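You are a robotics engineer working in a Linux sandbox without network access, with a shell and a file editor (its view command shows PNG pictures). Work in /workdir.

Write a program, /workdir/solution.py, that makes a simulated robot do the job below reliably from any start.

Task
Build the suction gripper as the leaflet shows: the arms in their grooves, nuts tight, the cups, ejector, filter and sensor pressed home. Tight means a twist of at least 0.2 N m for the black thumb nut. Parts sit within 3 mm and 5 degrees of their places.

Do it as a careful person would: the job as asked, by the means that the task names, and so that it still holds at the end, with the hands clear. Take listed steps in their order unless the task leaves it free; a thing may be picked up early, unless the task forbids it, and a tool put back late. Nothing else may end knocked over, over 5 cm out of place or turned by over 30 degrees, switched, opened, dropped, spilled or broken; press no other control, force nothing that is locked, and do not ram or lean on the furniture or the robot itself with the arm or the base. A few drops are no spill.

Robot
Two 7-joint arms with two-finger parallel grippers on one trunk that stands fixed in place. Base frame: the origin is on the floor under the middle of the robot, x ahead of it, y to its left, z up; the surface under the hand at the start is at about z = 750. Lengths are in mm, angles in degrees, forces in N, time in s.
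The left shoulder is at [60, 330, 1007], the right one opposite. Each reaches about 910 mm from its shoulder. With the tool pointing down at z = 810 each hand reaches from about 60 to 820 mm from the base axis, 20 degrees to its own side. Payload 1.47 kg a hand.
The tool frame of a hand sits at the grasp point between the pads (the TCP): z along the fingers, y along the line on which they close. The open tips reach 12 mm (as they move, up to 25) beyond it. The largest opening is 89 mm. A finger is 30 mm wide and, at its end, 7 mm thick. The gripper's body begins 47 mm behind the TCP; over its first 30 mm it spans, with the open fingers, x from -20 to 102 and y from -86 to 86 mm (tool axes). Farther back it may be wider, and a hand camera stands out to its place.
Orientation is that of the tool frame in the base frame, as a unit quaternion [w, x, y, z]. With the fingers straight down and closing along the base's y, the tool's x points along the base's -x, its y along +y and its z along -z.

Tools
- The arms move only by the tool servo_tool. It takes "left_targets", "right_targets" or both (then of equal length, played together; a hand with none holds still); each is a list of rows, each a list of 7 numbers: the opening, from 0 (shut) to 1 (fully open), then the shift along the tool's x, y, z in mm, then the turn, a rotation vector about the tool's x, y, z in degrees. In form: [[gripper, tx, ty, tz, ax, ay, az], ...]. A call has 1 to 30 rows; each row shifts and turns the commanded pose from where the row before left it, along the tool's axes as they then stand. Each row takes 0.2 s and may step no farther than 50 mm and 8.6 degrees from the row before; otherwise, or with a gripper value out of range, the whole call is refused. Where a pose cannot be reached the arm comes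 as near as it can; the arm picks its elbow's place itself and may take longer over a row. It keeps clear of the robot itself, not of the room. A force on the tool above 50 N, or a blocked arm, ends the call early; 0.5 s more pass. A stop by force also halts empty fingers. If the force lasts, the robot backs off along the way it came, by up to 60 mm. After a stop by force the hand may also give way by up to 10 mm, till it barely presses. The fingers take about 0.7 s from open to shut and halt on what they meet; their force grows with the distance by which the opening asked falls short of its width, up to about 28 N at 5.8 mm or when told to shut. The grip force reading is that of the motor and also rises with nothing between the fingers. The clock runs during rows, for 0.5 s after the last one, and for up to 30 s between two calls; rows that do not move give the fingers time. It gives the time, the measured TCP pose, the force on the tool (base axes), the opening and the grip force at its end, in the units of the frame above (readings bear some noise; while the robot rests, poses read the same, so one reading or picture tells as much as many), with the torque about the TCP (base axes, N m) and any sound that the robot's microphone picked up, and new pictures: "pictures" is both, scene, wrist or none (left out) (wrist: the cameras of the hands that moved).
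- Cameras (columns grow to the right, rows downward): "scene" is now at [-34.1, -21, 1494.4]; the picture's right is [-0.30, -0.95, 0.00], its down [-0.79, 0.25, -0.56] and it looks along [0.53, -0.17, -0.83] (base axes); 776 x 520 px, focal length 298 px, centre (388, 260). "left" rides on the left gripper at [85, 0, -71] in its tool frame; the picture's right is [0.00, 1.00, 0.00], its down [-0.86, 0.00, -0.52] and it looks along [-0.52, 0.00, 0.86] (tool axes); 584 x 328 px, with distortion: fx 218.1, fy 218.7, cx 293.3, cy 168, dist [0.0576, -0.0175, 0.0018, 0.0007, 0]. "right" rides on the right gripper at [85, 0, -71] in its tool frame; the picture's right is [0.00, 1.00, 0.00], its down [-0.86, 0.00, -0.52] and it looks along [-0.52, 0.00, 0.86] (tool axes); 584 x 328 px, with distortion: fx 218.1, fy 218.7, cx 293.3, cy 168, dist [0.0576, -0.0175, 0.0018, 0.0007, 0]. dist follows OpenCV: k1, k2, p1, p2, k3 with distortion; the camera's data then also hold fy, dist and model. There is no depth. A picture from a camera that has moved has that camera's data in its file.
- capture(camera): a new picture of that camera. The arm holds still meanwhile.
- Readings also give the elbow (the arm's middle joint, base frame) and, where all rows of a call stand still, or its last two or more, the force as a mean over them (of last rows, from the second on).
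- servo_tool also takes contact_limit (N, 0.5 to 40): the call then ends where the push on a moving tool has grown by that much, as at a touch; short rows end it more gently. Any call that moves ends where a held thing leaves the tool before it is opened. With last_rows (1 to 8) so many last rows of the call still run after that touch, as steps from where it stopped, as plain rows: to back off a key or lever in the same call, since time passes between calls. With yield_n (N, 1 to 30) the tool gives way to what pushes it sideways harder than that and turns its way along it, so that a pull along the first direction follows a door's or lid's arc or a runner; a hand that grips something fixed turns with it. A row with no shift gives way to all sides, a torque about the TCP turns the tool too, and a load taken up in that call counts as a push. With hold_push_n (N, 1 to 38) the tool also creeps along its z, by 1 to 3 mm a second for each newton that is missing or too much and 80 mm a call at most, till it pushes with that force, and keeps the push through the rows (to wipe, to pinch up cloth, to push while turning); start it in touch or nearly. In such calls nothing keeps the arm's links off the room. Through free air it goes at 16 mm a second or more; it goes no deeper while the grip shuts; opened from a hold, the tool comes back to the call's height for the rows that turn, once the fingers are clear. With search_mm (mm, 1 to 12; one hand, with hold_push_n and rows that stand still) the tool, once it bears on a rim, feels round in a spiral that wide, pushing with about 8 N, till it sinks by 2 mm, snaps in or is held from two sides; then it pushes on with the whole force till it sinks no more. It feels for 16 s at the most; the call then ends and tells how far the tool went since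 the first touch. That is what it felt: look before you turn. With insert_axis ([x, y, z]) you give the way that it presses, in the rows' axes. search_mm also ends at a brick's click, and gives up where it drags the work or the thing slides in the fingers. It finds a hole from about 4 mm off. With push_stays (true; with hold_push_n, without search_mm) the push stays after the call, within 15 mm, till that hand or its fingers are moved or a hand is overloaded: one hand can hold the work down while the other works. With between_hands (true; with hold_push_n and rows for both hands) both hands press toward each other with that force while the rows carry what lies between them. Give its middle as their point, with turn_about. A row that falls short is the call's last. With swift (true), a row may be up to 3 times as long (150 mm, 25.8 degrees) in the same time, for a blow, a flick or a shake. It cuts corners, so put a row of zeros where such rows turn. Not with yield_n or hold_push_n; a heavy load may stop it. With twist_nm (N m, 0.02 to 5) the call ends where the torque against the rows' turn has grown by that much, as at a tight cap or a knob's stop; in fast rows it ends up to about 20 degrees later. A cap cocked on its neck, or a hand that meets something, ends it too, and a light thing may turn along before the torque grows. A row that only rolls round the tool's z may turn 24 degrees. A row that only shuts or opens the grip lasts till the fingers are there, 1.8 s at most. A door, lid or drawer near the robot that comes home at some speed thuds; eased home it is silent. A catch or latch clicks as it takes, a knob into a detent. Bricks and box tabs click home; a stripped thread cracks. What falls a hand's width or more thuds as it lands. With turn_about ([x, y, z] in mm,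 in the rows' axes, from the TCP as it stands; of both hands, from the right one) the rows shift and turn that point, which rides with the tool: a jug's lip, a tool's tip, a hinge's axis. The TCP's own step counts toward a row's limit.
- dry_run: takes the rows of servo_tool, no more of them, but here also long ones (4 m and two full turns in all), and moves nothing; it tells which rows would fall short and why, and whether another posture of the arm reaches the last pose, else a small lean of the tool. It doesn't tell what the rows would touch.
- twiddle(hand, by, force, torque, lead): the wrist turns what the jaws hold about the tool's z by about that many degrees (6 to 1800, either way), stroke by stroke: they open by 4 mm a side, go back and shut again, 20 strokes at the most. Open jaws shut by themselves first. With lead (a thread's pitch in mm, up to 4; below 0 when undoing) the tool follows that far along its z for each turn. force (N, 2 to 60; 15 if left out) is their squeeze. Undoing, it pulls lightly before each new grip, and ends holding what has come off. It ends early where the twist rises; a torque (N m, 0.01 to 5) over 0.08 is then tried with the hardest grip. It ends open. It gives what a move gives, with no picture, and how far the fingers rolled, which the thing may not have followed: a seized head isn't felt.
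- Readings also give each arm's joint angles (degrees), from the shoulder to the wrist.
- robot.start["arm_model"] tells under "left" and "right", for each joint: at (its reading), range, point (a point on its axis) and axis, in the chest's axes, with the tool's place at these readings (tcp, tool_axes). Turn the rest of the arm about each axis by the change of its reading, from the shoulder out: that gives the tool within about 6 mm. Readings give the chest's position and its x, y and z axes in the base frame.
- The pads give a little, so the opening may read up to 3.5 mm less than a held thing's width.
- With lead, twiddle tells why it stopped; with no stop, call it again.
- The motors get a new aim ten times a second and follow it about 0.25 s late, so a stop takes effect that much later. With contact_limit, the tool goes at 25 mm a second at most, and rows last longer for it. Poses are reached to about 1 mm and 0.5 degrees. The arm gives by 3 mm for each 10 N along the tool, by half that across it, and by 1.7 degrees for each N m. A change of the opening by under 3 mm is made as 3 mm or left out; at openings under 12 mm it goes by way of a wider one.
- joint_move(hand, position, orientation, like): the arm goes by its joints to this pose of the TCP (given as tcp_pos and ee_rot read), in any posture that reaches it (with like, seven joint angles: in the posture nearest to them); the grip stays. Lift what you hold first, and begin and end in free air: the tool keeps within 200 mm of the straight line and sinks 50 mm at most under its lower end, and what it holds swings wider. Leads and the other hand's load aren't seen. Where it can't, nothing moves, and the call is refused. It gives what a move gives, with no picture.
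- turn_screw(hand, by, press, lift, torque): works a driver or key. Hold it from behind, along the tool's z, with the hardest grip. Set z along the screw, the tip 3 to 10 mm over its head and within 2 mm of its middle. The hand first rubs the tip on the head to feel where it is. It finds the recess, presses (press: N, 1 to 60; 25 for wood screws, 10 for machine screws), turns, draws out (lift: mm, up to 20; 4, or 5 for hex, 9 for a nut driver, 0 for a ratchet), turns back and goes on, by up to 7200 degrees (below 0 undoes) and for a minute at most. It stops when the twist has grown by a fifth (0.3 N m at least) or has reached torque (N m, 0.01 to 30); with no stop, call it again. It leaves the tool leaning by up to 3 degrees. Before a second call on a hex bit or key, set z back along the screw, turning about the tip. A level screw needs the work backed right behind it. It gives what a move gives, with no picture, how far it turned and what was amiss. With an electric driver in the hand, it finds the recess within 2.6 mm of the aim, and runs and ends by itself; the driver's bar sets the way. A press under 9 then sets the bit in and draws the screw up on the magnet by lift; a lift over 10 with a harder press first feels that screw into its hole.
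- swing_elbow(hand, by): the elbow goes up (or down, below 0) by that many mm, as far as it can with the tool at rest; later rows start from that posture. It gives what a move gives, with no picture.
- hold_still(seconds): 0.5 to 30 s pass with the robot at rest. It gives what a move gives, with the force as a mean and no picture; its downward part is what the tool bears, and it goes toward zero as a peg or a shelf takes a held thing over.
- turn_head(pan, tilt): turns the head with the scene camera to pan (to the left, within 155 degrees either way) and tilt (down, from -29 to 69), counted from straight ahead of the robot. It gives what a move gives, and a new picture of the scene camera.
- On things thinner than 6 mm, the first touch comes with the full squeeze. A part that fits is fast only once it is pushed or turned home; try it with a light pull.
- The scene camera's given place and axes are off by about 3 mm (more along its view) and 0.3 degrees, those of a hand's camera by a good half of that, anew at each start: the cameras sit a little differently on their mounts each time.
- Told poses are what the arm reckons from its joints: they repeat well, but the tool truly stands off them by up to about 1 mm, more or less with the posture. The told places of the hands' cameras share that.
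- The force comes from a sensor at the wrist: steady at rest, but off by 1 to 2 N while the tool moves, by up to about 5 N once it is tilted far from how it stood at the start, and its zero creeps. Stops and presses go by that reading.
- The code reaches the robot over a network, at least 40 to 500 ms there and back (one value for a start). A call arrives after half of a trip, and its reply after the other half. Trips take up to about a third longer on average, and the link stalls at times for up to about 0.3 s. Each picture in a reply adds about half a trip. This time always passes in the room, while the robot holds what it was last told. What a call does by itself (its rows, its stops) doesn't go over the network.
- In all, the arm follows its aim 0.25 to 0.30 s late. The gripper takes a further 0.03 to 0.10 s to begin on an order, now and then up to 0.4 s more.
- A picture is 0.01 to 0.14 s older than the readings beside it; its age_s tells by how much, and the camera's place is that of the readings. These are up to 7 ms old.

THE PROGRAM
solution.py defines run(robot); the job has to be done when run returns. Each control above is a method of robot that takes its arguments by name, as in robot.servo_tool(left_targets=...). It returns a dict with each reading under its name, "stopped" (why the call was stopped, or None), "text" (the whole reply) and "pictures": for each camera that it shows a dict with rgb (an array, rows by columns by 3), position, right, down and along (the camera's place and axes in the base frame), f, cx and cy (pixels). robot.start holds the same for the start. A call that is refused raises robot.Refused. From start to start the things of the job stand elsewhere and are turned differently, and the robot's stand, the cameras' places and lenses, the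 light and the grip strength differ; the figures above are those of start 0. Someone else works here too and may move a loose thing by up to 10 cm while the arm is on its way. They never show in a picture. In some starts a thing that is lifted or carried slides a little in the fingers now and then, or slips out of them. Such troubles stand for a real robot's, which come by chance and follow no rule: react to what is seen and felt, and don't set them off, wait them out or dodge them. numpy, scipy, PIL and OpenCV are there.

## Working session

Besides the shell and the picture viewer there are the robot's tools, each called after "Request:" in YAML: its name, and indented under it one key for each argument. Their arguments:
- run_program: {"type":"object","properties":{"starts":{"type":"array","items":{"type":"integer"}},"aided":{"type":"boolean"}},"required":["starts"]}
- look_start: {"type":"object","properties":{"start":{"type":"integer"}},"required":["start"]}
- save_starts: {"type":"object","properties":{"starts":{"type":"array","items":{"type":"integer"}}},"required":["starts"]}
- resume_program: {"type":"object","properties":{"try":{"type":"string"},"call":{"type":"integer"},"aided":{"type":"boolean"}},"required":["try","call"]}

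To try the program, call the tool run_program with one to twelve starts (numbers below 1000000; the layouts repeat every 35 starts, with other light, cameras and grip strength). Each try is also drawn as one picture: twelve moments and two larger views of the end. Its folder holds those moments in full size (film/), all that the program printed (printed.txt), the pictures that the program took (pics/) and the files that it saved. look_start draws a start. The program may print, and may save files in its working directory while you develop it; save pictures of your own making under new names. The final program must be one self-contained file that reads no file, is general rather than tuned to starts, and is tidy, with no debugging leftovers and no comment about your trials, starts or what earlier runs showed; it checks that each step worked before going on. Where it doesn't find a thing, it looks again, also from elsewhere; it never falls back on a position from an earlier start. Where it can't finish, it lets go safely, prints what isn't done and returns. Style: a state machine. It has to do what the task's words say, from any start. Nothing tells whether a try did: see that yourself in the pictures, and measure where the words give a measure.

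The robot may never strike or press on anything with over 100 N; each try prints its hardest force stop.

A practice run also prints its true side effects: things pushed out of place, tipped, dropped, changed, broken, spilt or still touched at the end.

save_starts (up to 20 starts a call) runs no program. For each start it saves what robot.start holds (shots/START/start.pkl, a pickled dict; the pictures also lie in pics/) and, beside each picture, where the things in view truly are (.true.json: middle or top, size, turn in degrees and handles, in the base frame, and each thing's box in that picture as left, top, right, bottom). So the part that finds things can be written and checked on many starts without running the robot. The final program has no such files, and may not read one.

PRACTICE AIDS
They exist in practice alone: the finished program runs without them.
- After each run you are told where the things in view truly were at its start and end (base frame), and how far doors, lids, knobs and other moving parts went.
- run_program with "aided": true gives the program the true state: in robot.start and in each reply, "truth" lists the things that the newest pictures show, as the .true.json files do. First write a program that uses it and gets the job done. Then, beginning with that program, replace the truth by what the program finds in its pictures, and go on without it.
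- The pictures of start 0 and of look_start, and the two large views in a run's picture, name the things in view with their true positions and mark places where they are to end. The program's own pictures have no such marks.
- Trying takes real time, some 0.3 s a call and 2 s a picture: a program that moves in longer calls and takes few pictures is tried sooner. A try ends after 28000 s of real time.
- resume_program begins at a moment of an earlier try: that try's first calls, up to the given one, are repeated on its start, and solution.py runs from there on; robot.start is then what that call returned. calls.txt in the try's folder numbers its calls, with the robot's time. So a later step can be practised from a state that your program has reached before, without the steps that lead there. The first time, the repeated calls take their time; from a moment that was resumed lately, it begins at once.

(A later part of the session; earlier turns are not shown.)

View /workdir/tmp/o.png

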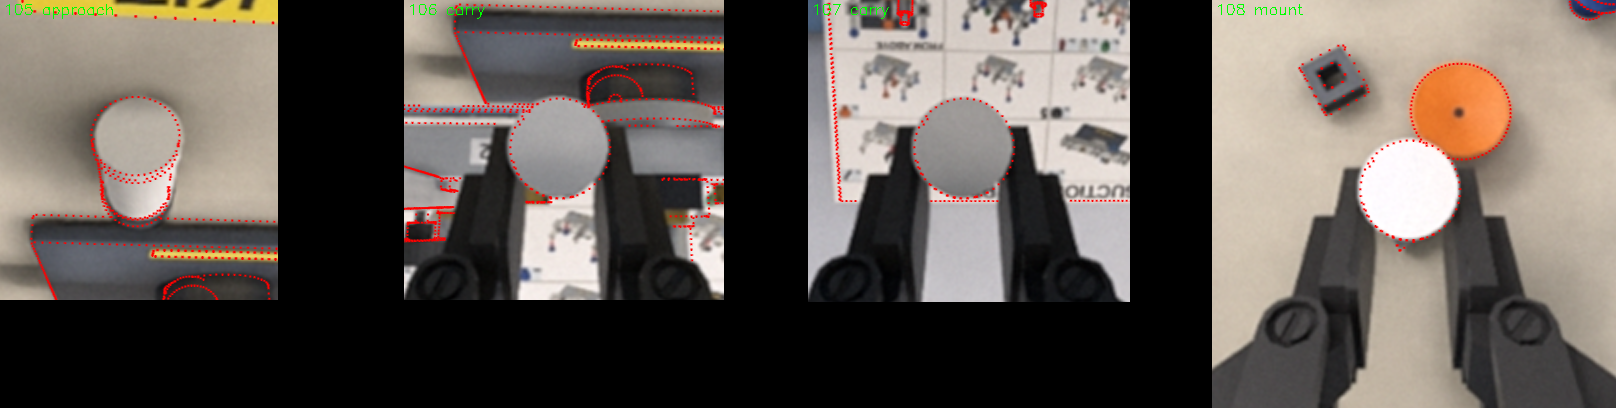

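```bash
cd /workdir && wc -l src/*.py && cat src/a_geom.py src/b_models.py
```

```text
   259 src/a_geom.py
   118 src/b_models.py
   191 src/c_hands.py
   296 src/d_vision.py
   471 src/e_world.py
   101 src/exlib.py
    42 src/exlib2.py
   415 src/f_plan.py
   412 src/g_job.py
    36 src/vis.py
    80 src/z_debug.py
  2421 total
"""Builds the suction gripper of the leaflet with two arms, from pictures and touch.

The hand cameras find the kit's board, the gripper body and the loose parts by comparing their pictures
with models of the things. A planner picks grasps, and sets a part down for a new grasp where it lies
badly. A state machine (class Job) takes the leaflet's steps in order and checks each one.
Lengths are in mm, angles in degrees, forces in N.
"""
import collections
import functools
import itertools
from dataclasses import dataclass, field

import cv2
import numpy as np
from scipy.spatial.transform import Rotation

cv2.setNumThreads(1)

# ---------------------------------------------------------------- geometry

X, Y, Z = np.eye(3)


def vec(*values):
    return np.array(values, float)


def dot(a, b):
    return (np.asarray(a) * b).sum(-1)


def norm(v):
    return np.sqrt(dot(v, v))


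def unit(v):
    return v / np.maximum(norm(v), 1e-9)[..., None]


def across(v, axis):
    """The part of v that is square to the unit vector axis."""
    return v - dot(v, axis)[..., None] * axis


def angle(a, b):
    return np.degrees(np.arccos(np.clip(dot(unit(a), unit(b)), -1, 1)))


def heading(degrees):
    a = np.radians(degrees)
    return np.stack([np.cos(a), np.sin(a), np.zeros_like(a)], -1)


def bearing(v):
    return np.degrees(np.arctan2(v[..., 1], v[..., 0]))


def transposed(matrix):
    return np.swapaxes(matrix, -1, -2)


def turn(rotvec):
    """Rotation matrices of rotation vectors."""
    flat = Rotation.from_rotvec(np.radians(rotvec).reshape(-1, 3)).as_matrix()
    return flat.reshape(np.shape(rotvec)[:-1] + (3, 3))


def turn_of(matrix):
    return Rotation.from_matrix(matrix).as_rotvec(degrees=True)


def spin(axis, degrees):
    """Rotation matrices about the axis with this index."""
    c, s = np.cos(np.radians(degrees)), np.sin(np.radians(degrees))
    i, j = (axis + 1) % 3, (axis + 2) % 3
    matrix = np.zeros(np.shape(degrees) + (3, 3))
    matrix[..., axis, axis] = 1
    matrix[..., i, i], matrix[..., j, j], matrix[..., i, j], matrix[..., j, i] = c, c, -s, s
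    return matrix


def turn_between(a, b):
    """The smallest rotation that takes direction a to direction b."""
    return turn(unit(np.cross(a, b + vec(1e-7, 2e-7, 0))) * angle(a, b)[..., None])


def grid(*lines):
    """All combinations of values from the lines, one in each row."""
    return np.stack(np.meshgrid(*lines, indexing='ij'), -1).reshape(-1, len(lines)).astype(float)


class Pose:
    """One placement or an array of them; pose @ pose chains, pose(points) carries points."""

    def __init__(self, rot=np.eye(3), pos=(0, 0, 0)):
        rot, pos = np.asarray(rot, float), np.asarray(pos, float)
        shape = np.broadcast_shapes(rot.shape[:-2], pos.shape[:-1])
        self.rot, self.pos = np.broadcast_to(rot, shape + (3, 3)), np.broadcast_to(pos, shape + (3,))

    @staticmethod
    def stack(poses):
        return Pose(np.concatenate([p.rot.reshape(-1, 3, 3) for p in poses]),
                    np.concatenate([p.pos.reshape(-1, 3) for p in poses]))

    def __len__(self):
        return len(self.pos.reshape(-1, 3))

    def __getitem__(self, index):
        return Pose(self.rot[index], self.pos[index])

    def __matmul__(self, other):
        return Pose(self.rot @ other.rot, (self.rot @ other.pos[..., None])[..., 0] + self.pos)

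    def __call__(self, points):
        points = np.asarray(points)
        return points @ transposed(self.rot) + (self.pos if points.ndim == 1 else self.pos[..., None, :])

    def inverse(self):
        back = np.linalg.inv(self.rot)
        return Pose(back, -(back @ self.pos[..., None])[..., 0])

    def shifted(self, by):
        return Pose(self.rot, self.pos + by)

    def turned(self, rot, about):
        return Pose(rot, about) @ self.shifted(-about)

    @property
    def axis(self):
        return self.rot[..., 2]


class Solid:
    """Boxes (x0, x1, y0, y1, z0, z1, material) and upright cones (x, y, z0, z1, r0, r1, material)."""

    def __init__(self, boxes=(), cones=(), spacing=2.0):
        self.boxes = np.array(boxes, float).reshape(-1, 7)
        self.cones = np.array(cones, float).reshape(-1, 7)
        self.material = np.r_[self.boxes[:, 6], self.cones[:, 6]].astype(np.uint8)
        x, y, z0, z1, r0, r1 = self.cones[:, :6].T
        r = np.maximum(r0, r1)
        self.bounds = np.r_[self.boxes[:, :6], np.c_[x - r, x + r, y - r, y + r, z0, z1]].reshape(-1, 3, 2)
        self.corners = np.stack([self.bounds[:, (0, 1, 2), pick]
                                 for pick in itertools.product((0, 1), repeat=3)], 1)
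        self.low, self.high = self.bounds[..., 0].min(0), self.bounds[..., 1].max(0)
        self.middle = (self.low + self.high) / 2
        self.spacing = spacing

    def hull(self, margin=0.0):
        """Corners of the box round the whole solid."""
        return grid(*zip(self.low - margin, self.high + margin))

    def _steps(self, length, spacing=None):
        count = max(1, int(length / (spacing or self.spacing) + 0.37))
        return (np.arange(count) + 0.5) / count

    def _sharp_edges(self):
        points, tangents = [], []
        for bounds in self.bounds[:len(self.boxes)]:
            for a, j, k in itertools.product(range(3), (0, 1), (0, 1)):
                length = bounds[a, 1] - bounds[a, 0]
                if length >= 1:
                    line = np.tile(np.roll([0, bounds[a - 2, j], bounds[a - 1, k]], a), (len(self._steps(length)), 1))
                    line[:, a] = bounds[a, 0] + length * self._steps(length)
                    points.append(line)
                    tangents.append(np.tile(np.eye(3)[a], (len(line), 1)))
        for x, y, z0, z1, r0, r1, _ in self.cones:
            for z, r in ((z1, r1), (z0, r0))[:1 if z1 - z0 < 0.5 else 2]:
                out = heading(360 * self._steps(max(2 * np.pi * r, 12 * self.spacing)))
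                points.append(vec(x, y, z) + r * out)
                tangents.append(np.cross(Z, out))
        flanks = [(*c[:6], s) for c in self.cones if c[3] - c[2] > 1 for s in self._steps(c[3] - c[2])]
        return np.vstack(points), np.vstack(tangents), np.array(flanks).reshape(-1, 7)

    def edges(self, eye):
        """Points and tangents of all edges, and of the cones' outlines as seen from eye."""
        points, tangents, flanks = self._sharp_edges
        x, y, z0, z1, r0, r1, share = flanks.T
        slope = (r1 - r0) / (z1 - z0)
        to_eye = np.c_[eye[0] - x, eye[1] - y]
        cosine = (r0 + slope * (eye[2] - z0)) / np.maximum(norm(to_eye), 1e-6)
        half = np.degrees(np.arccos(np.clip(cosine, -1, 1)))
        points, tangents = [points], [tangents]
        for side in (-1, 1):
            out = heading(bearing(to_eye) + side * half)
            line = np.c_[x, y, z0 + share * (z1 - z0)] + out * (r0 + share * (r1 - r0))[:, None]
            points.append(line[abs(cosine) < 1])
            tangents.append(unit(Z + out * slope[:, None])[abs(cosine) < 1])
        return np.vstack(points), np.vstack(tangents)

    @functools.lru_cache(maxsize=200)
    def skin(self, spacing):
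        """Points spread over all faces."""
        points = []
        for bounds in self.bounds[:len(self.boxes)]:
            lines = [np.linspace(low, high, int(np.ceil((high - low) / spacing)) + 1) for low, high in bounds]
            points += [grid(*[bounds[b] if b == a else lines[b] for b in range(3)]) for a in range(3)]
        for x, y, z0, z1, r0, r1, _ in self.cones:
            count = int(np.ceil(np.hypot(z1 - z0, r1 - r0) / spacing)) + 1
            rings = list(zip(np.linspace(z0, z1, count), np.linspace(r0, r1, count)))
            rings += [(z, r) for z, rim in ((z0, r0), (z1, r1)) for r in np.arange(0, rim, spacing)]
            for z, r in rings:
                count = 4 * int(np.ceil(np.pi * r / 2 / spacing)) or 1
                points.append(vec(x, y, z) + r * heading(np.arange(count) * 360 / count))
        return np.vstack(points).astype(np.float32)

    def cast(self, pose, eye, rays, pieces=None):
        """How far along each ray from eye the solid at each pose is met (inf if never), and on which face.
        Each piece has three face numbers."""
        back = pose.inverse()
        start = np.moveaxis(back(eye).astype(np.float32)[..., None], -2, 0)
        step = np.moveaxis(back.rot.astype(np.float32) @ rays.T.astype(np.float32), -2, 0) + np.float32(1e-9)
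        depth = np.full(step.shape[1:], np.inf, np.float32)
        faces = np.zeros(depth.shape, np.uint8)
        with np.errstate(all='ignore'):
            for i in range(len(self.material)) if pieces is None else pieces:
                if i < len(self.boxes):
                    reach, met, face = self._meet_box(self.bounds[i].tolist(), start, step)
                else:
                    reach, met, face = self._meet_cone(self.cones[i - len(self.boxes)].tolist(), start, step)
                met &= (reach > 0) & (reach < depth)
                np.copyto(depth, reach, where=met)
                np.copyto(faces, face + np.uint8(3 * i), where=met)
        return depth, faces

    @staticmethod
    def _meet_box(bounds, start, step):
        ends = [((low - s) / d, (high - s) / d) for (low, high), s, d in zip(bounds, start, step)]
        entries = [np.minimum(*pair) for pair in ends]
        near = functools.reduce(np.maximum, entries)
        far = functools.reduce(np.minimum, [np.maximum(*pair) for pair in ends])
        return near, near <= far, (near > entries[0]) * np.uint8(1) + (near == entries[2])

    @staticmethod
    def _meet_cone(cone, start, step):
        x, y, z0, z1, r0, r1, _ = cone
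        (ox, oy, oz), (dx, dy, dz) = (start[0] - x, start[1] - y, start[2]), step
        slope = (r1 - r0) / (z1 - z0)
        radius = r0 + slope * (oz - z0)
        flat, toward, off = dx * dx + dy * dy, ox * dx + oy * dy, ox * ox + oy * oy
        a, b = flat - slope * slope * dz * dz, toward - slope * radius * dz
        flank = (-b - np.sqrt(b * b - a * (off - radius * radius))) / a
        on_flank = abs(oz - (z0 + z1) / 2 + flank * dz) <= (z1 - z0) / 2
        above = (oz > (z0 + z1) / 2).astype(np.float32)
        cap = (z0 + above * (z1 - z0) - oz) / dz
        on_cap = (cap * (cap * flat + 2 * toward) <= (r0 + above * (r1 - r0)) ** 2 - off) & ((oz > z1) | (oz < z0))
        return np.where(on_cap, cap, flank), on_cap | on_flank, on_cap


def lathe(profile, x=0.0, y=0.0):
    """Cones of a turned shape from rows (z0, z1, r0, r1, material)."""
    return [(x, y, *row) for row in profile]


def mirrored(boxes):
    """The boxes together with their mirror images across y = 0."""
    return list(boxes) + [(x0, x1, -y1, -y0, *rest) for x0, x1, y0, y1, *rest in boxes]


# ---------------------------------------------------------------- the things

(OTHER, TABLE, BOARD, SILVER, STEEL, BRASS, BLACK, PLATE, BLOCK, BLUE, ORANGE, RED, GREEN, WHITE, YELLOW,
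 FINGER, PAPER, CLOTH, HOLE, GREY) = range(20)

# The board and the body have their origins under the body's middle, on the board's top.
TABLE_TOP, BOARD_THICKNESS = 750.0, 8.0
STUDS = (112.0, -112.0, 0.0)
PORTS = ((26.0, 56.0), (-26.0, 56.0), (0.0, -56.0))
SOCKETS = (-200.0, -262.0, -324.0)
PANEL = (-188.8, 129.0, -370.0, 370.0, -BOARD_THICKNESS, 0.0, BOARD)
RESTS = [(15 + side * half - 4, 15 + side * half + 4, y - 15, y + 15, 0, 8, GREY)
         for y, half in ((196, 54), (258, 35), (320, 54)) for side in (-1, 1)]
BLOCKS = [(-100, -80, y - 10, y + 10, 0, 12, GREY) for y in SOCKETS]
KIT_BOARD = Solid(
    [PANEL, (-183, -164.7, -75, 75, 0, 0.2, YELLOW), *RESTS, *BLOCKS,
     *[(-94.6, -85.4, y - 4.6, y + 4.6, 12, 12.1, HOLE) for y in SOCKETS]],
    [(x, y, 0, 8, 2.9, 2.9, GREY) for x in (15, 80) for y in SOCKETS], spacing=4)
BODY = Solid(
    [(-65, 65, -90, 90, 0, 12, PLATE), (-60, -52, -40, 40, 12, 12.2, YELLOW),
     (-19.2, 19.2, -135, 135, 41, 67, SILVER),
     (19.2, 41.7, 41.3, 70.6, 43.5, 66.8, BLOCK), (-41.7, -19.2, 41.3, 70.6, 43.5, 66.8, BLOCK),
     *[(-19.2, 19.2, y + side - 2, y + side + 2, 67, 72, SILVER) for y in STUDS for side in (-14, 14)]],
    [(0, 0, 12, 32, 28, 28, SILVER), (0, 0, 32, 41, 38, 38, SILVER),
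     *[(0, y, 67, 94, 2.8, 2.8, STEEL) for y in STUDS],
     *[(x, y, 66.8, 77.4, 7.9, 7.9, BRASS) for x, y in PORTS],
     *[(x, y, 77.4, 77.5, 4.2, 4.2, HOLE) for x, y in PORTS]], spacing=3)

# What stands round the board: the leaflet behind it, stacked cloth at its left, a heap of cloth at its right.
LEAFLET = Solid([(0, 6, -210, 210, 0, 308, PAPER)], spacing=6)
LEAFLET_LEAN = Pose(spin(1, 30.8))
SURROUNDINGS = Solid(
    [(-470, 420, -800, 800, -9, -8, TABLE), (-199, 173, 403, 700, -8, 34, CLOTH), (-158, -80, -620, -428, -8, 30, CLOTH)],
    [cone for x, y, r in ((-58, -474, 77), (-8, -540, 85), (-80, -565, 70))
     for cone in lathe([(-8, 75, r, r, CLOTH), (75, 122, r, r - 30, CLOTH)], x, y)])


@dataclass(eq=False)
class Kind:
    """A kind of part. Its origin is the middle of its lower end, and z points up once it is mounted."""
    name: str
    count: int
    solid: Solid
    colour: int
    rests: tuple            # the tilts at which it can lie on a level surface
    tips: float             # how far above its lower end the fingertips should be to mount it
    lean: float             # a lean of the tool that starts to hinder mounting it
    reach: float = 0.0      # from an arm's middle to its nipples
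    squashed: float = 0.0   # a cup's width in the grip

    @property
    def is_arm(self):
        return self.reach > 0

    @property
    def is_cup(self):
        return self.squashed > 0


def arm_kind(name, count, half, reach, colour):
    nipple = [(14, 18, 7.4, 7.4, BRASS), (18, 36, 6.1, 6.1, STEEL), (36, 45, 3.4, 3.4, STEEL)]
    cones = lathe(nipple, reach) + lathe(nipple, -reach) + lathe([(14, 14.1, 3.5, 3.5, HOLE)])
    return Kind(name, count, Solid([(-half, half, -10, 10, 0, 14, colour)], cones), colour, (0, 90), 6.5, 15, reach)


def turned(*profile):
    return Solid(cones=lathe(profile), spacing=1.5)


STEM = (0, 10, 4, 4, STEEL)
LONG_ARM = arm_kind('long arm', 2, 90, 78, SILVER)
SHORT_ARM = arm_kind('short arm', 1, 62, 50, BLACK)
NUT = Kind('thumb nut', 3, turned((0, 8, 6.5, 6.5, BLACK), (8, 19, 13.3, 13.3, BLACK), (19, 19.1, 3, 3, HOLE)),
           BLACK, (0, 50, 90, 180), 7, 17)
BLUE_CUP = Kind('blue cup', 4, turned((0, 12, 7.6, 7.6, BLUE), (12, 16, 7.6, 13, BLUE), (16, 19.3, 13, 8, BLUE),
                                      (19.3, 23, 8, 13, BLUE), (23, 27, 13, 8, BLUE), (27, 32, 8, 15, BLUE)),
                BLUE, (0, 71, 83, 180), 13, 11, squashed=20)
ORANGE_CUP = Kind('orange cup', 2, turned((0, 12, 8, 8, ORANGE), (12, 18, 8, 9.2, ORANGE), (18, 25, 9.2, 18, ORANGE)),
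                  ORANGE, (0, 68, 180), 12, 11, squashed=24)
EJECTOR = Kind('ejector', 1, turned(STEM, (10, 30, 9, 9, RED), (30, 46, 7.5, 7.5, RED)), RED, (0, 90, 180), 14, 20)
FILTER = Kind('filter', 1, turned(STEM, (10, 15, 10.6, 10.6, GREY), (15, 39, 10.2, 10.2, WHITE), (39, 43, 11, 11, WHITE)),
              WHITE, (0, 89, 180), 14, 20)
SENSOR = Kind('sensor', 1, turned(STEM, (10, 15.5, 7, 7, STEEL), (15.5, 34, 12, 12, GREEN)), GREEN, (0, 90, 180), 15, 20)
FITTINGS = (EJECTOR, FILTER, SENSOR)
KINDS = (BLUE_CUP, ORANGE_CUP, EJECTOR, SENSOR, LONG_ARM, SHORT_ARM, NUT, FILTER)

# The gripper, in the tool's frame.
FULL_OPENING = 88.8
CAMERA_MOUNT = Pose(np.array([Y, (-0.8554, 0, -0.5180), (-0.5180, 0, 0.8554)]).T, (85, 0, -70.8))
PALM = Solid([(-28, 28, -53, 53, -75, -47, FINGER), (-38, 38, -53, 53, -150, -75, FINGER),
              (-60, -33, -16, 16, -121, -82, FINGER), (38, 110, -15, 15, -100, -67, FINGER),
              (-38, 38, -38, 38, -195, -150, FINGER)])


def fingertip(width):
    """How far the fingers reach beyond the TCP at this opening."""
    return np.sqrt(55 ** 2 - (width / 2 - 9) ** 2) - 29.8


def fingers(width):
    """The fingers as the hand's camera sees them."""
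    y, tip = width / 2, fingertip(width) - 2.45
    return Solid(mirrored([(-14.4, 13.2, y, y + 1.05, tip - 38, tip + 0.7, FINGER),
                           (-16.7, 15.5, y + 1.05, y + 7.2, tip - 39, tip, FINGER),
                           (-8.9, 7.7, y + 7.2, y + 14, tip - 50, tip - 9.3, FINGER)]), spacing=1.5)


@functools.lru_cache(maxsize=None)
def jaws(width):
    """The room that the fingers and their links take up."""
    y, tip = width / 2, fingertip(width)
    knuckle = vec(*[np.interp(width, (0, 22, 45, 89), line) for line in ((52, 62.5, 72.5, 87), (-38, -42, -50, -70))])
    corners = np.linspace(vec(y + 19, tip - 38), knuckle, 5)
    links = [(-9, 9, y, out, -75, z, FINGER) for out, z in zip(corners[1:, 0], corners[:-1, 1])]
    return Solid(mirrored([(-16, 16, y, y + 7.2, tip - 39, tip, FINGER),
                           (-9, 9, y + 7.2, y + 14, tip - 50, tip - 11, FINGER), *links]))
```

```bash
cd /workdir && cat src/c_hands.py
```

```text
# ---------------------------------------------------------------- the robot

SHOULDER = {'left': vec(60, 330, 1007), 'right': vec(60, -330, 1007)}
JOINT_SIGNS = {'left': vec(-1, 1, -1, 1, -1, 1, -1), 'right': np.ones(7)}
JOINT_LOW, JOINT_HIGH = vec(-175, -116, -175, -3, -175, -95, -175), vec(175, 118, 175, 181, 175, 178, 175)
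UPPER_ARM, FOREARM, WRIST = vec(52.5, 0, 293), vec(-77.5, 0, 342.5), vec(-76, 0, 246.8)
FLANGE = spin(2, 180)
DOWN = spin(1, 180)
ARM_STYLES = ((0, 1), (25, 1), (-25, 1), (50, 1), (-50, 1), (0, -1), (30, -1), (-30, -1))


def forward(side, joints):
    """The tool's pose, the elbow and the wrist at these joint angles."""
    q = np.moveaxis(joints * JOINT_SIGNS[side], -1, 0)
    upper = spin(2, q[0]) @ spin(1, q[1]) @ spin(2, q[2])
    fore = upper @ spin(1, q[3])
    hand = fore @ spin(2, q[4]) @ spin(1, q[5])
    elbow = SHOULDER[side] + upper @ UPPER_ARM
    wrist = elbow + fore @ FOREARM
    return Pose(hand @ spin(2, q[6]) @ FLANGE, wrist + hand @ WRIST), elbow, wrist


def posture(side, tool, style):
    """Joint angles for the tool's poses with the elbow's swing and the wrist's side of style, and how
    awkward they are: inf where the arm can't take them with room to spare."""
    swing, flip = np.radians(style[0]), style[1]
    upper_length, fore_length = norm(UPPER_ARM), norm(FOREARM)
    offset = np.degrees(np.arctan2(UPPER_ARM[0], UPPER_ARM[2]) - np.arctan2(FOREARM[0], FOREARM[2]))
    z = tool.axis
    centre = tool.pos - WRIST[2] * z - SHOULDER[side]
    along = unit(centre) - 0.3 * Z
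    for _ in range(12):
        y = flip * unit(np.cross(along, z))
        wrist = centre - WRIST[0] * np.cross(y, z)
        span, out = norm(wrist), unit(wrist)
        cosine = (span ** 2 - upper_length ** 2 - fore_length ** 2) / (2 * upper_length * fore_length)
        bend = np.degrees(np.arccos(np.clip(cosine, -1, 1))) + offset
        chord = UPPER_ARM + spin(1, bend) @ FOREARM
        level = unit(np.cross(Z, out))
        hinge = np.cos(swing) * level + np.sin(swing) * np.cross(out, level)
        upper = np.stack([np.cross(hinge, out), hinge, out], -1) @ spin(1, -bearing(chord[..., (2, 0)]))
        fore = upper @ spin(1, bend)
        along = fore[..., 2]
    hand = np.stack([np.cross(y, z), y, z], -1)
    m, n = transposed(fore) @ hand, transposed(hand) @ tool.rot @ FLANGE
    sign = np.where(dot(upper[..., :2, 2], out[..., :2]) >= 0, 1.0, -1.0)
    joints = JOINT_SIGNS[side] * np.degrees(np.stack([
        np.arctan2(sign * upper[..., 1, 2], sign * upper[..., 0, 2]),
        sign * np.arccos(np.clip(upper[..., 2, 2], -1, 1)),
        np.arctan2(sign * upper[..., 2, 1], -sign * upper[..., 2, 0]), np.radians(bend),
        np.arctan2(-m[..., 0, 1], m[..., 1, 1]), np.arctan2(-m[..., 2, 0], m[..., 2, 2]),
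        np.arctan2(n[..., 1, 0], n[..., 0, 0])], -1))
    slack = upper_length + fore_length - span
    room = np.minimum(joints - JOINT_LOW, JOINT_HIGH - joints).min(-1)
    cost = (abs(style[0]) / 12 + 4 * (flip < 0) + np.maximum(25 - slack, 0) ** 2 / 60
            + np.maximum(35 - room, 0) / 5 + np.maximum(15 - abs(joints[..., 5]), 0) / 5 + abs(joints[..., 6]) / 120)
    off_trunk = wrist[..., 0] + SHOULDER[side][0] > 150
    reached = (slack > 3) & (room > 10) & off_trunk & (norm(forward(side, joints)[0].pos - tool.pos) < 1)
    return joints, np.where(reached, cost, np.inf)


def best_posture(side, tools, rise=0.0):
    """For an array of poses: the least awkward joint angles from which the tool can also rise, and their cost."""
    joints, costs = np.zeros((len(tools), 7)), np.full(len(tools), np.inf)
    near = norm(tools.pos - WRIST[2] * tools.axis - SHOULDER[side]) < norm(UPPER_ARM) + norm(FOREARM) - WRIST[0]
    for style in ARM_STYLES:
        todo = np.flatnonzero(near & (costs > 2 + abs(style[0]) / 12 + 4 * (style[1] < 0)))
        if len(todo):
            found, cost = posture(side, tools[todo], style)
            if rise:
                raised, cost_raised = posture(side, tools[todo].shifted(rise * Z), style)
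                cost = np.where(abs(raised - found).max(-1) < 40, np.maximum(cost, cost_raised), np.inf)
            better = cost < costs[todo]
            joints[todo[better]], costs[todo[better]] = found[better], cost[better]
    return joints, costs


def postures_near(side, tools, like):
    """For each of the poses that the arm can reach, the joint angles nearest to like."""
    found, costs = map(np.array, zip(*[posture(side, tools, style) for style in ARM_STYLES]))
    changes = abs(found - like).max(-1) + costs
    return found[changes.argmin(0), np.arange(len(tools))][np.isfinite(changes.min(0))]


class Mishap(Exception):
    """A step went otherwise than planned."""


class Link:
    """The connection to the robot, with its newest readings."""

    def __init__(self, robot):
        self.robot, self.reply = robot, robot.start

    def call(self, name, **arguments):
        try:
            reply = getattr(self.robot, name)(**arguments)
        except self.robot.Refused as refusal:
            raise Mishap(f'{name} was refused: {refusal}') from refusal
        if 'left_tcp_pos' in reply:
            self.reply = reply
        return reply


class Hand:
    """One arm with its gripper. Rows go from the commanded pose, which is tracked in aim."""

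    def __init__(self, link, side):
        self.link, self.side = link, side
        self.aim, self.opening = self.pose, FULL_OPENING
        self.camera, self.tint = CAMERA_MOUNT, np.zeros(3)

    def _read(self, name):
        return np.array(self.link.reply[f'{self.side}_{name}'], float)

    @property
    def pose(self):
        return Pose(Rotation.from_quat(np.roll(self._read('ee_rot'), -1)).as_matrix(), self._read('tcp_pos'))

    @property
    def joints(self):
        return self._read('joint angles')

    @property
    def width(self):
        return float(self._read('grip_width'))

    @property
    def force(self):
        return self._read('force')

    @property
    def compliance(self):
        """How far the tool gives way to a force, in mm for each N."""
        joints, axis = self.joints, self.pose.axis
        lever = (forward(self.side, joints + 0.1 * np.eye(7))[0].pos - forward(self.side, joints)[0].pos) / np.radians(0.1)
        return 0.85e-6 * lever.T @ lever + 0.15 * (np.eye(3) + np.outer(axis, axis))

    def rows_to(self, goal, stride):
        shift, twist = goal.pos - self.aim.pos, turn_of(self.aim.rot.T @ goal.rot)
        count = int(max(1, np.ceil(norm(shift) / stride), np.ceil(norm(twist) / 6)))
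        frames = self.aim.rot @ turn(np.arange(count)[:, None] * twist / count)
        return [[self.opening / FULL_OPENING, *(shift @ frame / count).tolist(), *(twist / count).tolist()]
                for frame in frames]

    def servo(self, rows, **options):
        return self.link.call('servo_tool', **{f'{self.side}_targets': rows}, **options)

    def move(self, goal, opening=None, stride=30.0, **options):
        """Goes straight toward goal and gives the reply of the last call, which may tell of a stop."""
        if opening is not None:
            self.opening = float(np.clip(opening, 0, FULL_OPENING))
        start, rows = self.aim, self.rows_to(goal, stride)
        for first in range(0, len(rows), 30):
            reply = self.servo(rows[first:first + 30], **options)
            if reply['stopped'] and "on the row's line" in reply['text']:
                way = unit(goal.pos - start.pos)
                self.aim = Pose(goal.rot, start.pos + way * dot(self.pose.pos - start.pos, way))
                return reply
            if reply['stopped'] or 'out of reach' in reply['text']:
                self.aim = self.pose
                return reply
        self.aim = goal
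        return reply

    def go(self, goal, opening=None, stride=30.0, **options):
        """Goes straight to goal through free air."""
        for _ in range(2):
            reply = self.move(goal, opening, stride, **options)
            if reply['stopped']:
                raise Mishap(f'the {self.side} hand was stopped: {reply["stopped"]}')
            if norm(self.pose.pos - goal.pos) < 2.2 and norm(turn_of(self.pose.rot.T @ goal.rot)) < 1.5:
                return
            self.aim = self.pose
        raise Mishap(f'the {self.side} hand fell short of its aim')

    def set_opening(self, opening):
        if opening != self.opening:
            self.move(self.aim, opening)

    def swing(self, goal, joints):
        """Goes to goal by the joints."""
        quaternion = np.roll(Rotation.from_matrix(np.array(goal.rot)).as_quat(), 1)
        reply = self.link.call('joint_move', hand=self.side, position=goal.pos.tolist(),
                               orientation=quaternion.tolist(), like=joints.tolist())
        if reply['stopped'] or norm(self.pose.pos - goal.pos) > 8:
            self.aim = self.pose
            raise Mishap(f'the {self.side} arm was stopped on its way: {reply["stopped"]}')
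        self.aim = goal
```

```bash
cd /workdir && cat src/g_job.py
```

```text
# ---------------------------------------------------------------- the job

class Job:
    """The state machine. Each state is a method that gives the next state."""
    FIRST_STATION = vec(490, 170, 1100), vec(580, 190, 750)
    STATIONS = np.array([((-290, 150, 290), (-220, 170, 0)), ((-90, 390, 280), (-50, 340, 0)),
                         ((120, 300, 290), (50, 250, 0)), ((90, 50, 300), (20, 50, 0))], float)
    MOST_TOURS, MOST_TRIES, MOST_MISHAPS = 10, 16, 40
    TWIST, PUSH = 0.3, 32

    def __init__(self, robot):
        self.link, self.world = Link(robot), World()
        self.hands = {side: Hand(self.link, side) for side in SHOULDER}
        self.pilot = Pilot(self.world, self.hands)
        self.random = np.random.default_rng(0)
        self.count = collections.Counter()
        self.hand = self.hands['left']
        self.slot = self.route = self.hold = self.stop = None
        self.part = self.held = None        # the part in work and, while it is held, its pose in the tool's frame
        self.hint = None                    # where a part has gone missing
        self.failed = []                    # (side, tool pose) of holds that haven't worked

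    def run(self):
        state = self.survey
        while state:
            try:
                state = state()
            except Mishap as mishap:
                print(f'{mishap}.')
                state = self.recover if self.may_try('mishaps', self.MOST_MISHAPS) else self.finish

    def may_try(self, what, most):
        self.count[what] += 1
        return self.count[what] <= most

    # ------------------------------------------------------------ looking

    def look(self):
        picture = self.link.call('capture', camera=self.hand.side)['pictures'][self.hand.side]
        view = View(self.hand, picture)
        if self.held:
            self.part.pose = view.tool @ self.held
        if self.world.board:
            view.balance(self.world.things())
        return view

    def look_from(self, eye, target):
        """A list of the view from eye toward target; it is empty if the hand in work can't get there."""
        along = unit(target - eye)
        right, rolls = unit(across(Y, along)), np.arange(0, 360, 15)
        tools = Pose(np.stack([right, np.cross(along, right), along], -1) @ spin(2, rolls), eye) @ CAMERA_MOUNT.inverse()
        joints, costs = best_posture(self.hand.side, tools)
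        clear = (Room(self.world, []).gaps(tools, FULL_OPENING, False, 20) > 20) & (angle(tools.axis, -Z) < 62)
        costs = np.where(clear, costs + 2 * np.sin(np.radians(rolls)) ** 2, np.inf)
        if not np.isfinite(costs.min()):
            return []
        self.pilot.travel(self.hand, tools[costs.argmin()], joints[costs.argmin()])
        self.hand.set_opening(FULL_OPENING)
        return [self.look()]

    def look_around(self, point, distance, bearings):
        """Views of a point from several sides, by the hand on its side."""
        self.hand = self.hands['left' if point[1] > 0 else 'right']
        back = bearing(SHOULDER[self.hand.side] - point)
        return [view for turned_by in bearings
                for view in self.look_from(point + distance * (Z + 0.4 * heading(back + turned_by)), point)]

    def tour(self):
        """Views of the whole bench by both hands; each tour stands a little elsewhere than the one before."""
        views, stray = [], 40 * min(self.count['tours'] - 1, 1.5)
        for self.hand in sorted(self.hands.values(), key=lambda hand: hand is not self.hand):
            def visit(station, frame):
                eye, target = frame(station * self.pilot.outward(self.hand))
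                shift = stray * self.random.normal(size=3) * (1, 1, 0.3)
                views.extend(self.look_from(eye + shift, target + across(shift, Z) * self.random.uniform(-1, 1.5)))

            visit(np.array(self.FIRST_STATION), Pose())
            if self.world.board or self.world.find_board(views):
                for station in self.STATIONS:
                    visit(station, self.world.board)
        return views

    def see_held(self, view):
        """Corrects where the part sits in the fingers."""
        kind, tool = self.part.kind, view.tool
        squash = min(1.0, (view.width + 1) / (2 * kind.solid.high[1])) if kind.is_cup else 1.0
        shape = tool @ Pose(np.diag([1, squash, 1])) @ tool.inverse()
        askew = (90 - angle(self.held.axis, Y)) * kind.is_arm
        guesses = grid((0, -4, 4), [0], (0, -4, 4, 9), np.unique([0, askew, askew / 2]), (0, -8, 8, -20, 20), [0])
        spread = vec(1.5, 0.3, 1.5, 1 + abs(askew) / 3, 3, 1)
        pose, quality = self.world.trace(self.part, [view], tool @ Pose(pos=(TIP - 6) * Z), spread, guesses, shape)
        if quality > World.THERE:
            self.part.pose, self.held = pose, tool.inverse() @ pose

    def see_slot(self, slot, view):
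        """Corrects where the body, or the board, and the slot's arm are."""
        if slot in self.world.sockets:
            self.world.follow_board([view])
        elif not self.world.follow_body([view]):
            self.world.body_lost = True
            raise Mishap('the body is not where it was')
        if slot.carrier:
            self.world.follow_arm(slot.carrier, [view])

    # ------------------------------------------------------------ moving

    def bias(self, side, tools):
        """The added cost of holds like those that have failed, and of those far from where the hand is."""
        def likeness_to(pose, shift, twist):
            turned_by = np.degrees(np.arccos(np.clip((np.einsum('nij,ij->n', tools.rot, pose.rot) - 1) / 2, -1, 1)))
            return np.exp(-(norm(tools.pos - pose.pos) / shift) ** 2 - (turned_by / twist) ** 2)

        cost = sum(6 * likeness_to(pose, 12, 25) for failed_side, pose in self.failed if failed_side == side)
        return cost + (2.5 - 2.5 * likeness_to(self.hand.pose, 400, 30) if side == self.hand.side else 3)

    def come_over(self, hold):
        self.hold, self.hand = hold, self.hands[hold.side]
        self.pilot.travel(self.hand, hold.hover, hold.joints)
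        self.hand.set_opening(hold.opening)

    def reach_down(self, hold):
        """Takes the open hand from over a hold down to it."""
        hand, out = self.hand, way_out(hold.tool)
        hand.go(hold.hover, hold.opening)
        for off, stride in (10, 5), (0, 1.5):
            if hand.move(hold.tool.shifted(off * out), stride=stride, contact_limit=4)['stopped']:
                left = dot(hand.pose.pos - hold.tool.pos, out)
                if left > 2.5:
                    raise Mishap(f'the fingers met something {left:.0f} mm short of the {self.part.kind.name}')
                hand.move(hand.aim.shifted(out))
                break

    def lower(self, by, force):
        """Lowers the hand gently; tells whether it met something."""
        return bool(self.hand.move(self.hand.aim.shifted(-by * Z), stride=1.5, contact_limit=force)['stopped'])

    def withdraw(self, opening=None):
        """Takes the hand up and away from what it has worked on."""
        hand = self.hand
        if opening is not None:
            hand.set_opening(opening)
        for by, stride in (15, 3), (HOVER - 15, 5):
            if hand.move(hand.aim.shifted(by * way_out(hand.aim)), stride=stride, contact_limit=10)['stopped']:
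                raise Mishap(f'the {hand.side} hand was held back')

    def check_held(self):
        if self.hand.width < 6:
            raise Mishap(f'the {self.part.kind.name} is not in the fingers')

    def height_over(self, seat):
        self.check_held()
        return (self.hand.pose @ self.held).pos[2] - seat.pos[2]

    def line_up(self, seat, height):
        """Moves the part from where it was just seen to stand square over a seat; tells how far off it was."""
        pose = self.part.pose
        if self.part.kind.is_arm:
            rot = seat.rot @ spin(2, 180 * (dot(seat.rot[:, 0], pose.rot[:, 0]) < 0)) @ pose.rot.T
        else:
            rot = turn_between(pose.axis, seat.axis)
        shift = seat.pos + height * Z - pose.pos
        if self.hand.move(self.hand.aim.turned(rot, pose.pos).shifted(shift), stride=5, contact_limit=5)['stopped']:
            self.check_held()
            raise Mishap(f'the {self.part.kind.name} met something over its place')
        return norm(across(shift, Z)) + norm(turn_of(rot)) / 4

    def feel_in(self, force, width):
        """Feels round with the held part till it sinks."""
        hand = self.hand
        hand.servo([[0] * 7] * 3, hold_push_n=force, search_mm=width, insert_axis=(hand.pose.rot.T @ -Z).tolist())
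        hand.aim = hand.pose

    def press(self, travel):
        """Pushes down harder by steps, yielding sideways, then eases off; tells whether something snapped home."""
        hand, snapped = self.hand, False
        start, zero = hand.pose.pos, hand.force
        while not snapped and (hand.force - zero)[2] < self.PUSH and start[2] - hand.pose.pos[2] < travel:
            force = hand.force - zero
            step = hand.compliance @ (force - (max(force[2], 0) + 5) * Z) - Z - across(hand.pose.pos - start, Z) / 2
            reply = hand.move(hand.aim.shifted(step), stride=0.8)
            snapped = 'snap' in reply['text']
            if reply['stopped']:
                break
        for _ in range(3):
            if norm(hand.force - zero) > 2:
                snapped |= 'snap' in hand.move(hand.aim.shifted(hand.compliance @ (hand.force - zero)), stride=2)['text']
        return snapped

    def let_go(self, pose, slot=None):
        self.held = None
        self.world.put(self.part, pose, slot)
        self.part.views = []
        self.withdraw(self.hold.opening)

    # ------------------------------------------------------------ states

    def survey(self):
        """Finds the board, the body and the parts."""
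        if not self.may_try('tours', self.MOST_TOURS):
            return self.finish
        views = self.tour()
        if not views or not self.world.map_bench(views):
            self.world.board = None
            return self.survey
        self.world.detect(views)
        return self.choose

    def search(self):
        """Looks for what has gone missing: first near where it was, then all over."""
        world, hint, self.hint = self.world, self.hint, None
        if hint is not None:
            views = self.look_around(vec(*hint[:2], world.board.pos[2]), 260, (-70, 70))
        elif self.may_try('tours', self.MOST_TOURS):
            views = self.tour()
        else:
            return self.finish
        if views:
            world.body_lost = not (world.follow_body(views) or hint is None and world.find_body(views)) and world.body_lost
            world.weed(views)
            for height in 10, 45, 80:
                world.detect(views, height)
        self.count['searches'] += hint is None
        return self.choose

    def choose(self):
        """Picks the next thing to do for the first slot that isn't done."""
        world = self.world
        self.slot = slot = next((slot for slot in world.slots if not slot.done), None)
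        if not slot:
            return self.inspect
        if slot.part:
            return self.fasten if self.may_try(slot, self.MOST_TRIES) else self.finish
        unseen = any(map(world.missing, KINDS)) and self.count['searches'] < 1
        if unseen or world.body_lost or not world.loose(slot.kind):
            return self.search
        if not self.may_try(slot, self.MOST_TRIES):
            return self.finish
        for self.part, goal in errands(world, slot):
            self.route = Route(world, self.part, goal, self.bias)
            self.hold = self.route.pick()
            if self.hold:
                self.count['approaches'] = 0
                return self.approach
        print(f'There is no way to take the {slot.kind.name} where it lies.')
        for part in world.loose(slot.kind):
            world.forget(part)
        return self.search

    def approach(self):
        """Goes over the part and looks at it from close by."""
        self.come_over(self.hold)
        view = self.look()
        if not self.world.refresh(self.part, view):
            print(f'The {self.part.kind.name} is not where it was.')
            return self.miss_part(self.part.middle)
        hold = self.hold = self.route.pick()
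        if not hold or not self.may_try('approaches', 4):
            return self.choose
        near = norm(hold.hover.pos - view.tool.pos) < 25 and norm(turn_of(view.tool.rot.T @ hold.tool.rot)) < 25
        return self.grasp if near and hold.side == self.hand.side else self.approach

    def miss_part(self, hint):
        self.world.forget(self.part)
        self.held, self.hint, self.count['searches'] = None, hint, 0
        return self.search

    def grasp(self):
        """Takes the part and lifts it."""
        hand, hold = self.hand, self.hold
        self.reach_down(hold)
        hand.set_opening(0)
        self.held = Pose(pos=(hand.pose.inverse() @ hold.tool).pos * (1, 0, 1)) @ hold.grip.inverse()
        self.check_held()
        self.world.put(self.part, self.part.pose)
        self.withdraw()
        self.check_held()
        return self.carry

    def carry(self):
        """Looks how the part sits in the fingers, and takes it over its next stop."""
        self.check_held()
        self.see_held(self.look())
        found = self.route.place(self.hand.side, self.held.inverse())
        if not found:
            return self.lay_down
        self.stop, self.hold = found
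        clear = 27 + (self.stop.slot.entry if self.stop.slot else 0)
        self.pilot.travel(self.hand, self.hold.tool.shifted(clear * Z), self.hold.joints, self.part)
        self.check_held()
        return self.mount if self.stop.slot else self.set_down

    def set_down(self):
        """Leaves the part at a free spot."""
        self.see_held(self.look())
        self.line_up(self.stop.pose, 6)
        self.lower(6.5, 3)
        self.check_held()
        self.let_go(self.stop.rest)
        return self.choose

    def lay_down(self):
        """Leaves the part at a free spot just as it is held."""
        hand, spot = self.hand, self.route.free_spot()
        lowest = (hand.pose @ self.held)(self.part.kind.solid.skin(5))[:, 2].min()
        goal = hand.pose.shifted(across(spot - self.part.middle, Z) + (spot[2] + 60 - lowest) * Z)
        self.pilot.travel(hand, goal, hand.joints, self.part)
        self.lower(75, 3)
        self.let_go(hand.pose @ self.held)
        return self.miss_part(spot)

    def mount(self):
        """Lines the part up over its slot and puts it in."""
        slot, kind = self.stop.slot, self.part.kind
        for number, height in enumerate((12, 4, 4, 4, 4)):
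            view = self.look()
            self.see_slot(slot, view)
            self.see_held(view)
            if self.line_up(self.world.seat(slot), slot.entry + height) < 1 and number > 1:
                break
        seat = self.world.seat(slot)
        self.lower(self.height_over(seat) - slot.slack + 1.5, 6 if kind.is_arm else 3)
        if not kind.is_cup and self.height_over(seat) > (slot.entry + slot.slack) / 2:
            self.feel_in(*((10, 5) if kind.is_arm else (8, 4)))
            if self.height_over(seat) > (slot.entry + slot.slack) / 2:
                raise Mishap(f'the {kind.name} did not go in')
        snapped = slot in self.world.slots and not kind.is_arm and kind is not NUT and self.press(slot.slack + 6)
        self.let_go(seat.shifted((not snapped) * slot.slack * Z), slot)
        slot.fast = snapped or kind.is_arm
        return self.verify if slot is self.slot else self.choose

    def verify(self):
        """Looks at the part in its slot."""
        slot, world = self.slot, self.world
        views = [self.look()]
        self.see_slot(slot, views[0])
        if not world.follow_part(slot, views):
            print(f'The {slot.name} is not in its place.')
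            return self.miss_part(world.seat(slot).pos)
        shift, tilt = world.misfit(slot)
        slot.done = slot.fast and norm(shift) < 2.5 and tilt < 4
        if slot.done:
            print(f'The {slot.name} is in place.')
            self.failed = []
        elif norm(across(shift, Z)) > 3 or tilt > 12 or slot.kind.is_arm or slot.kind.is_cup:
            world.put(slot.part, slot.part.pose)
        return self.choose

    def fasten(self):
        """Turns a nut tight, or presses a fitting home with the fingertips."""
        slot, self.part = self.slot, self.slot.part
        grips = turning_grips() if slot.kind is NUT else pressing_grips(slot.kind)
        for _ in range(2):
            upright = self.world.seat(slot).shifted(self.world.misfit(slot)[0][2] * Z)
            hold = best_hold(grips.holds(Room(self.world, [self.part]), upright, 1, bias=self.bias))
            if not hold:
                raise Mishap(f'the {slot.name} is out of reach')
            self.come_over(hold)
            self.see_slot(slot, self.look())
        self.reach_down(hold)
        if slot.kind is NUT:
            slot.fast = self.tighten()
        else:
            self.lower(14, 3)
            slot.fast = self.press(slot.slack + 4) or slot.fast
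        self.withdraw()
        return self.verify

    def tighten(self):
        hand = self.hand
        for _ in range(4):
            reply = self.link.call('twiddle', hand=hand.side, by=1800, lead=1, torque=self.TWIST)
            hand.aim, hand.opening = hand.pose, hand.width
            if reply['stopped']:
                return 'torque' in reply['stopped']
        return False

    def inspect(self):
        """Looks over the whole gripper once more."""
        return self.finish

    def recover(self):
        """Gets the hand clear after a mishap."""
        hand = self.hand
        if self.hold:
            self.failed.append((self.hold.side, self.hold.tool))
        hand.aim = hand.pose
        if self.held and hand.width < 6:
            hand.set_opening(self.hold.opening)
            self.withdraw()
            return self.miss_part(hand.pose.pos)
        if self.held and self.may_try(self.slot, self.MOST_TRIES):
            self.withdraw()
            return self.lay_down if self.world.body_lost else self.carry
        if self.held:
            return self.finish
        self.withdraw()
        return self.choose if self.world.leaflet else self.survey

    def finish(self):
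        """Lets go of what is still held, takes the hands clear and tells what isn't done."""
        for step in [self.lay_down] * bool(self.held) + [functools.partial(self.pilot.park, hand) for hand in self.hands.values()]:
            try:
                step()
            except Mishap as mishap:
                print(f'{mishap}.')
        undone = [slot.name for slot in self.world.slots if not slot.done]
        print('Not done: ' + ', '.join(undone) + '.' if undone else 'The gripper is built.')


def run(robot):
    Job(robot).run()
```

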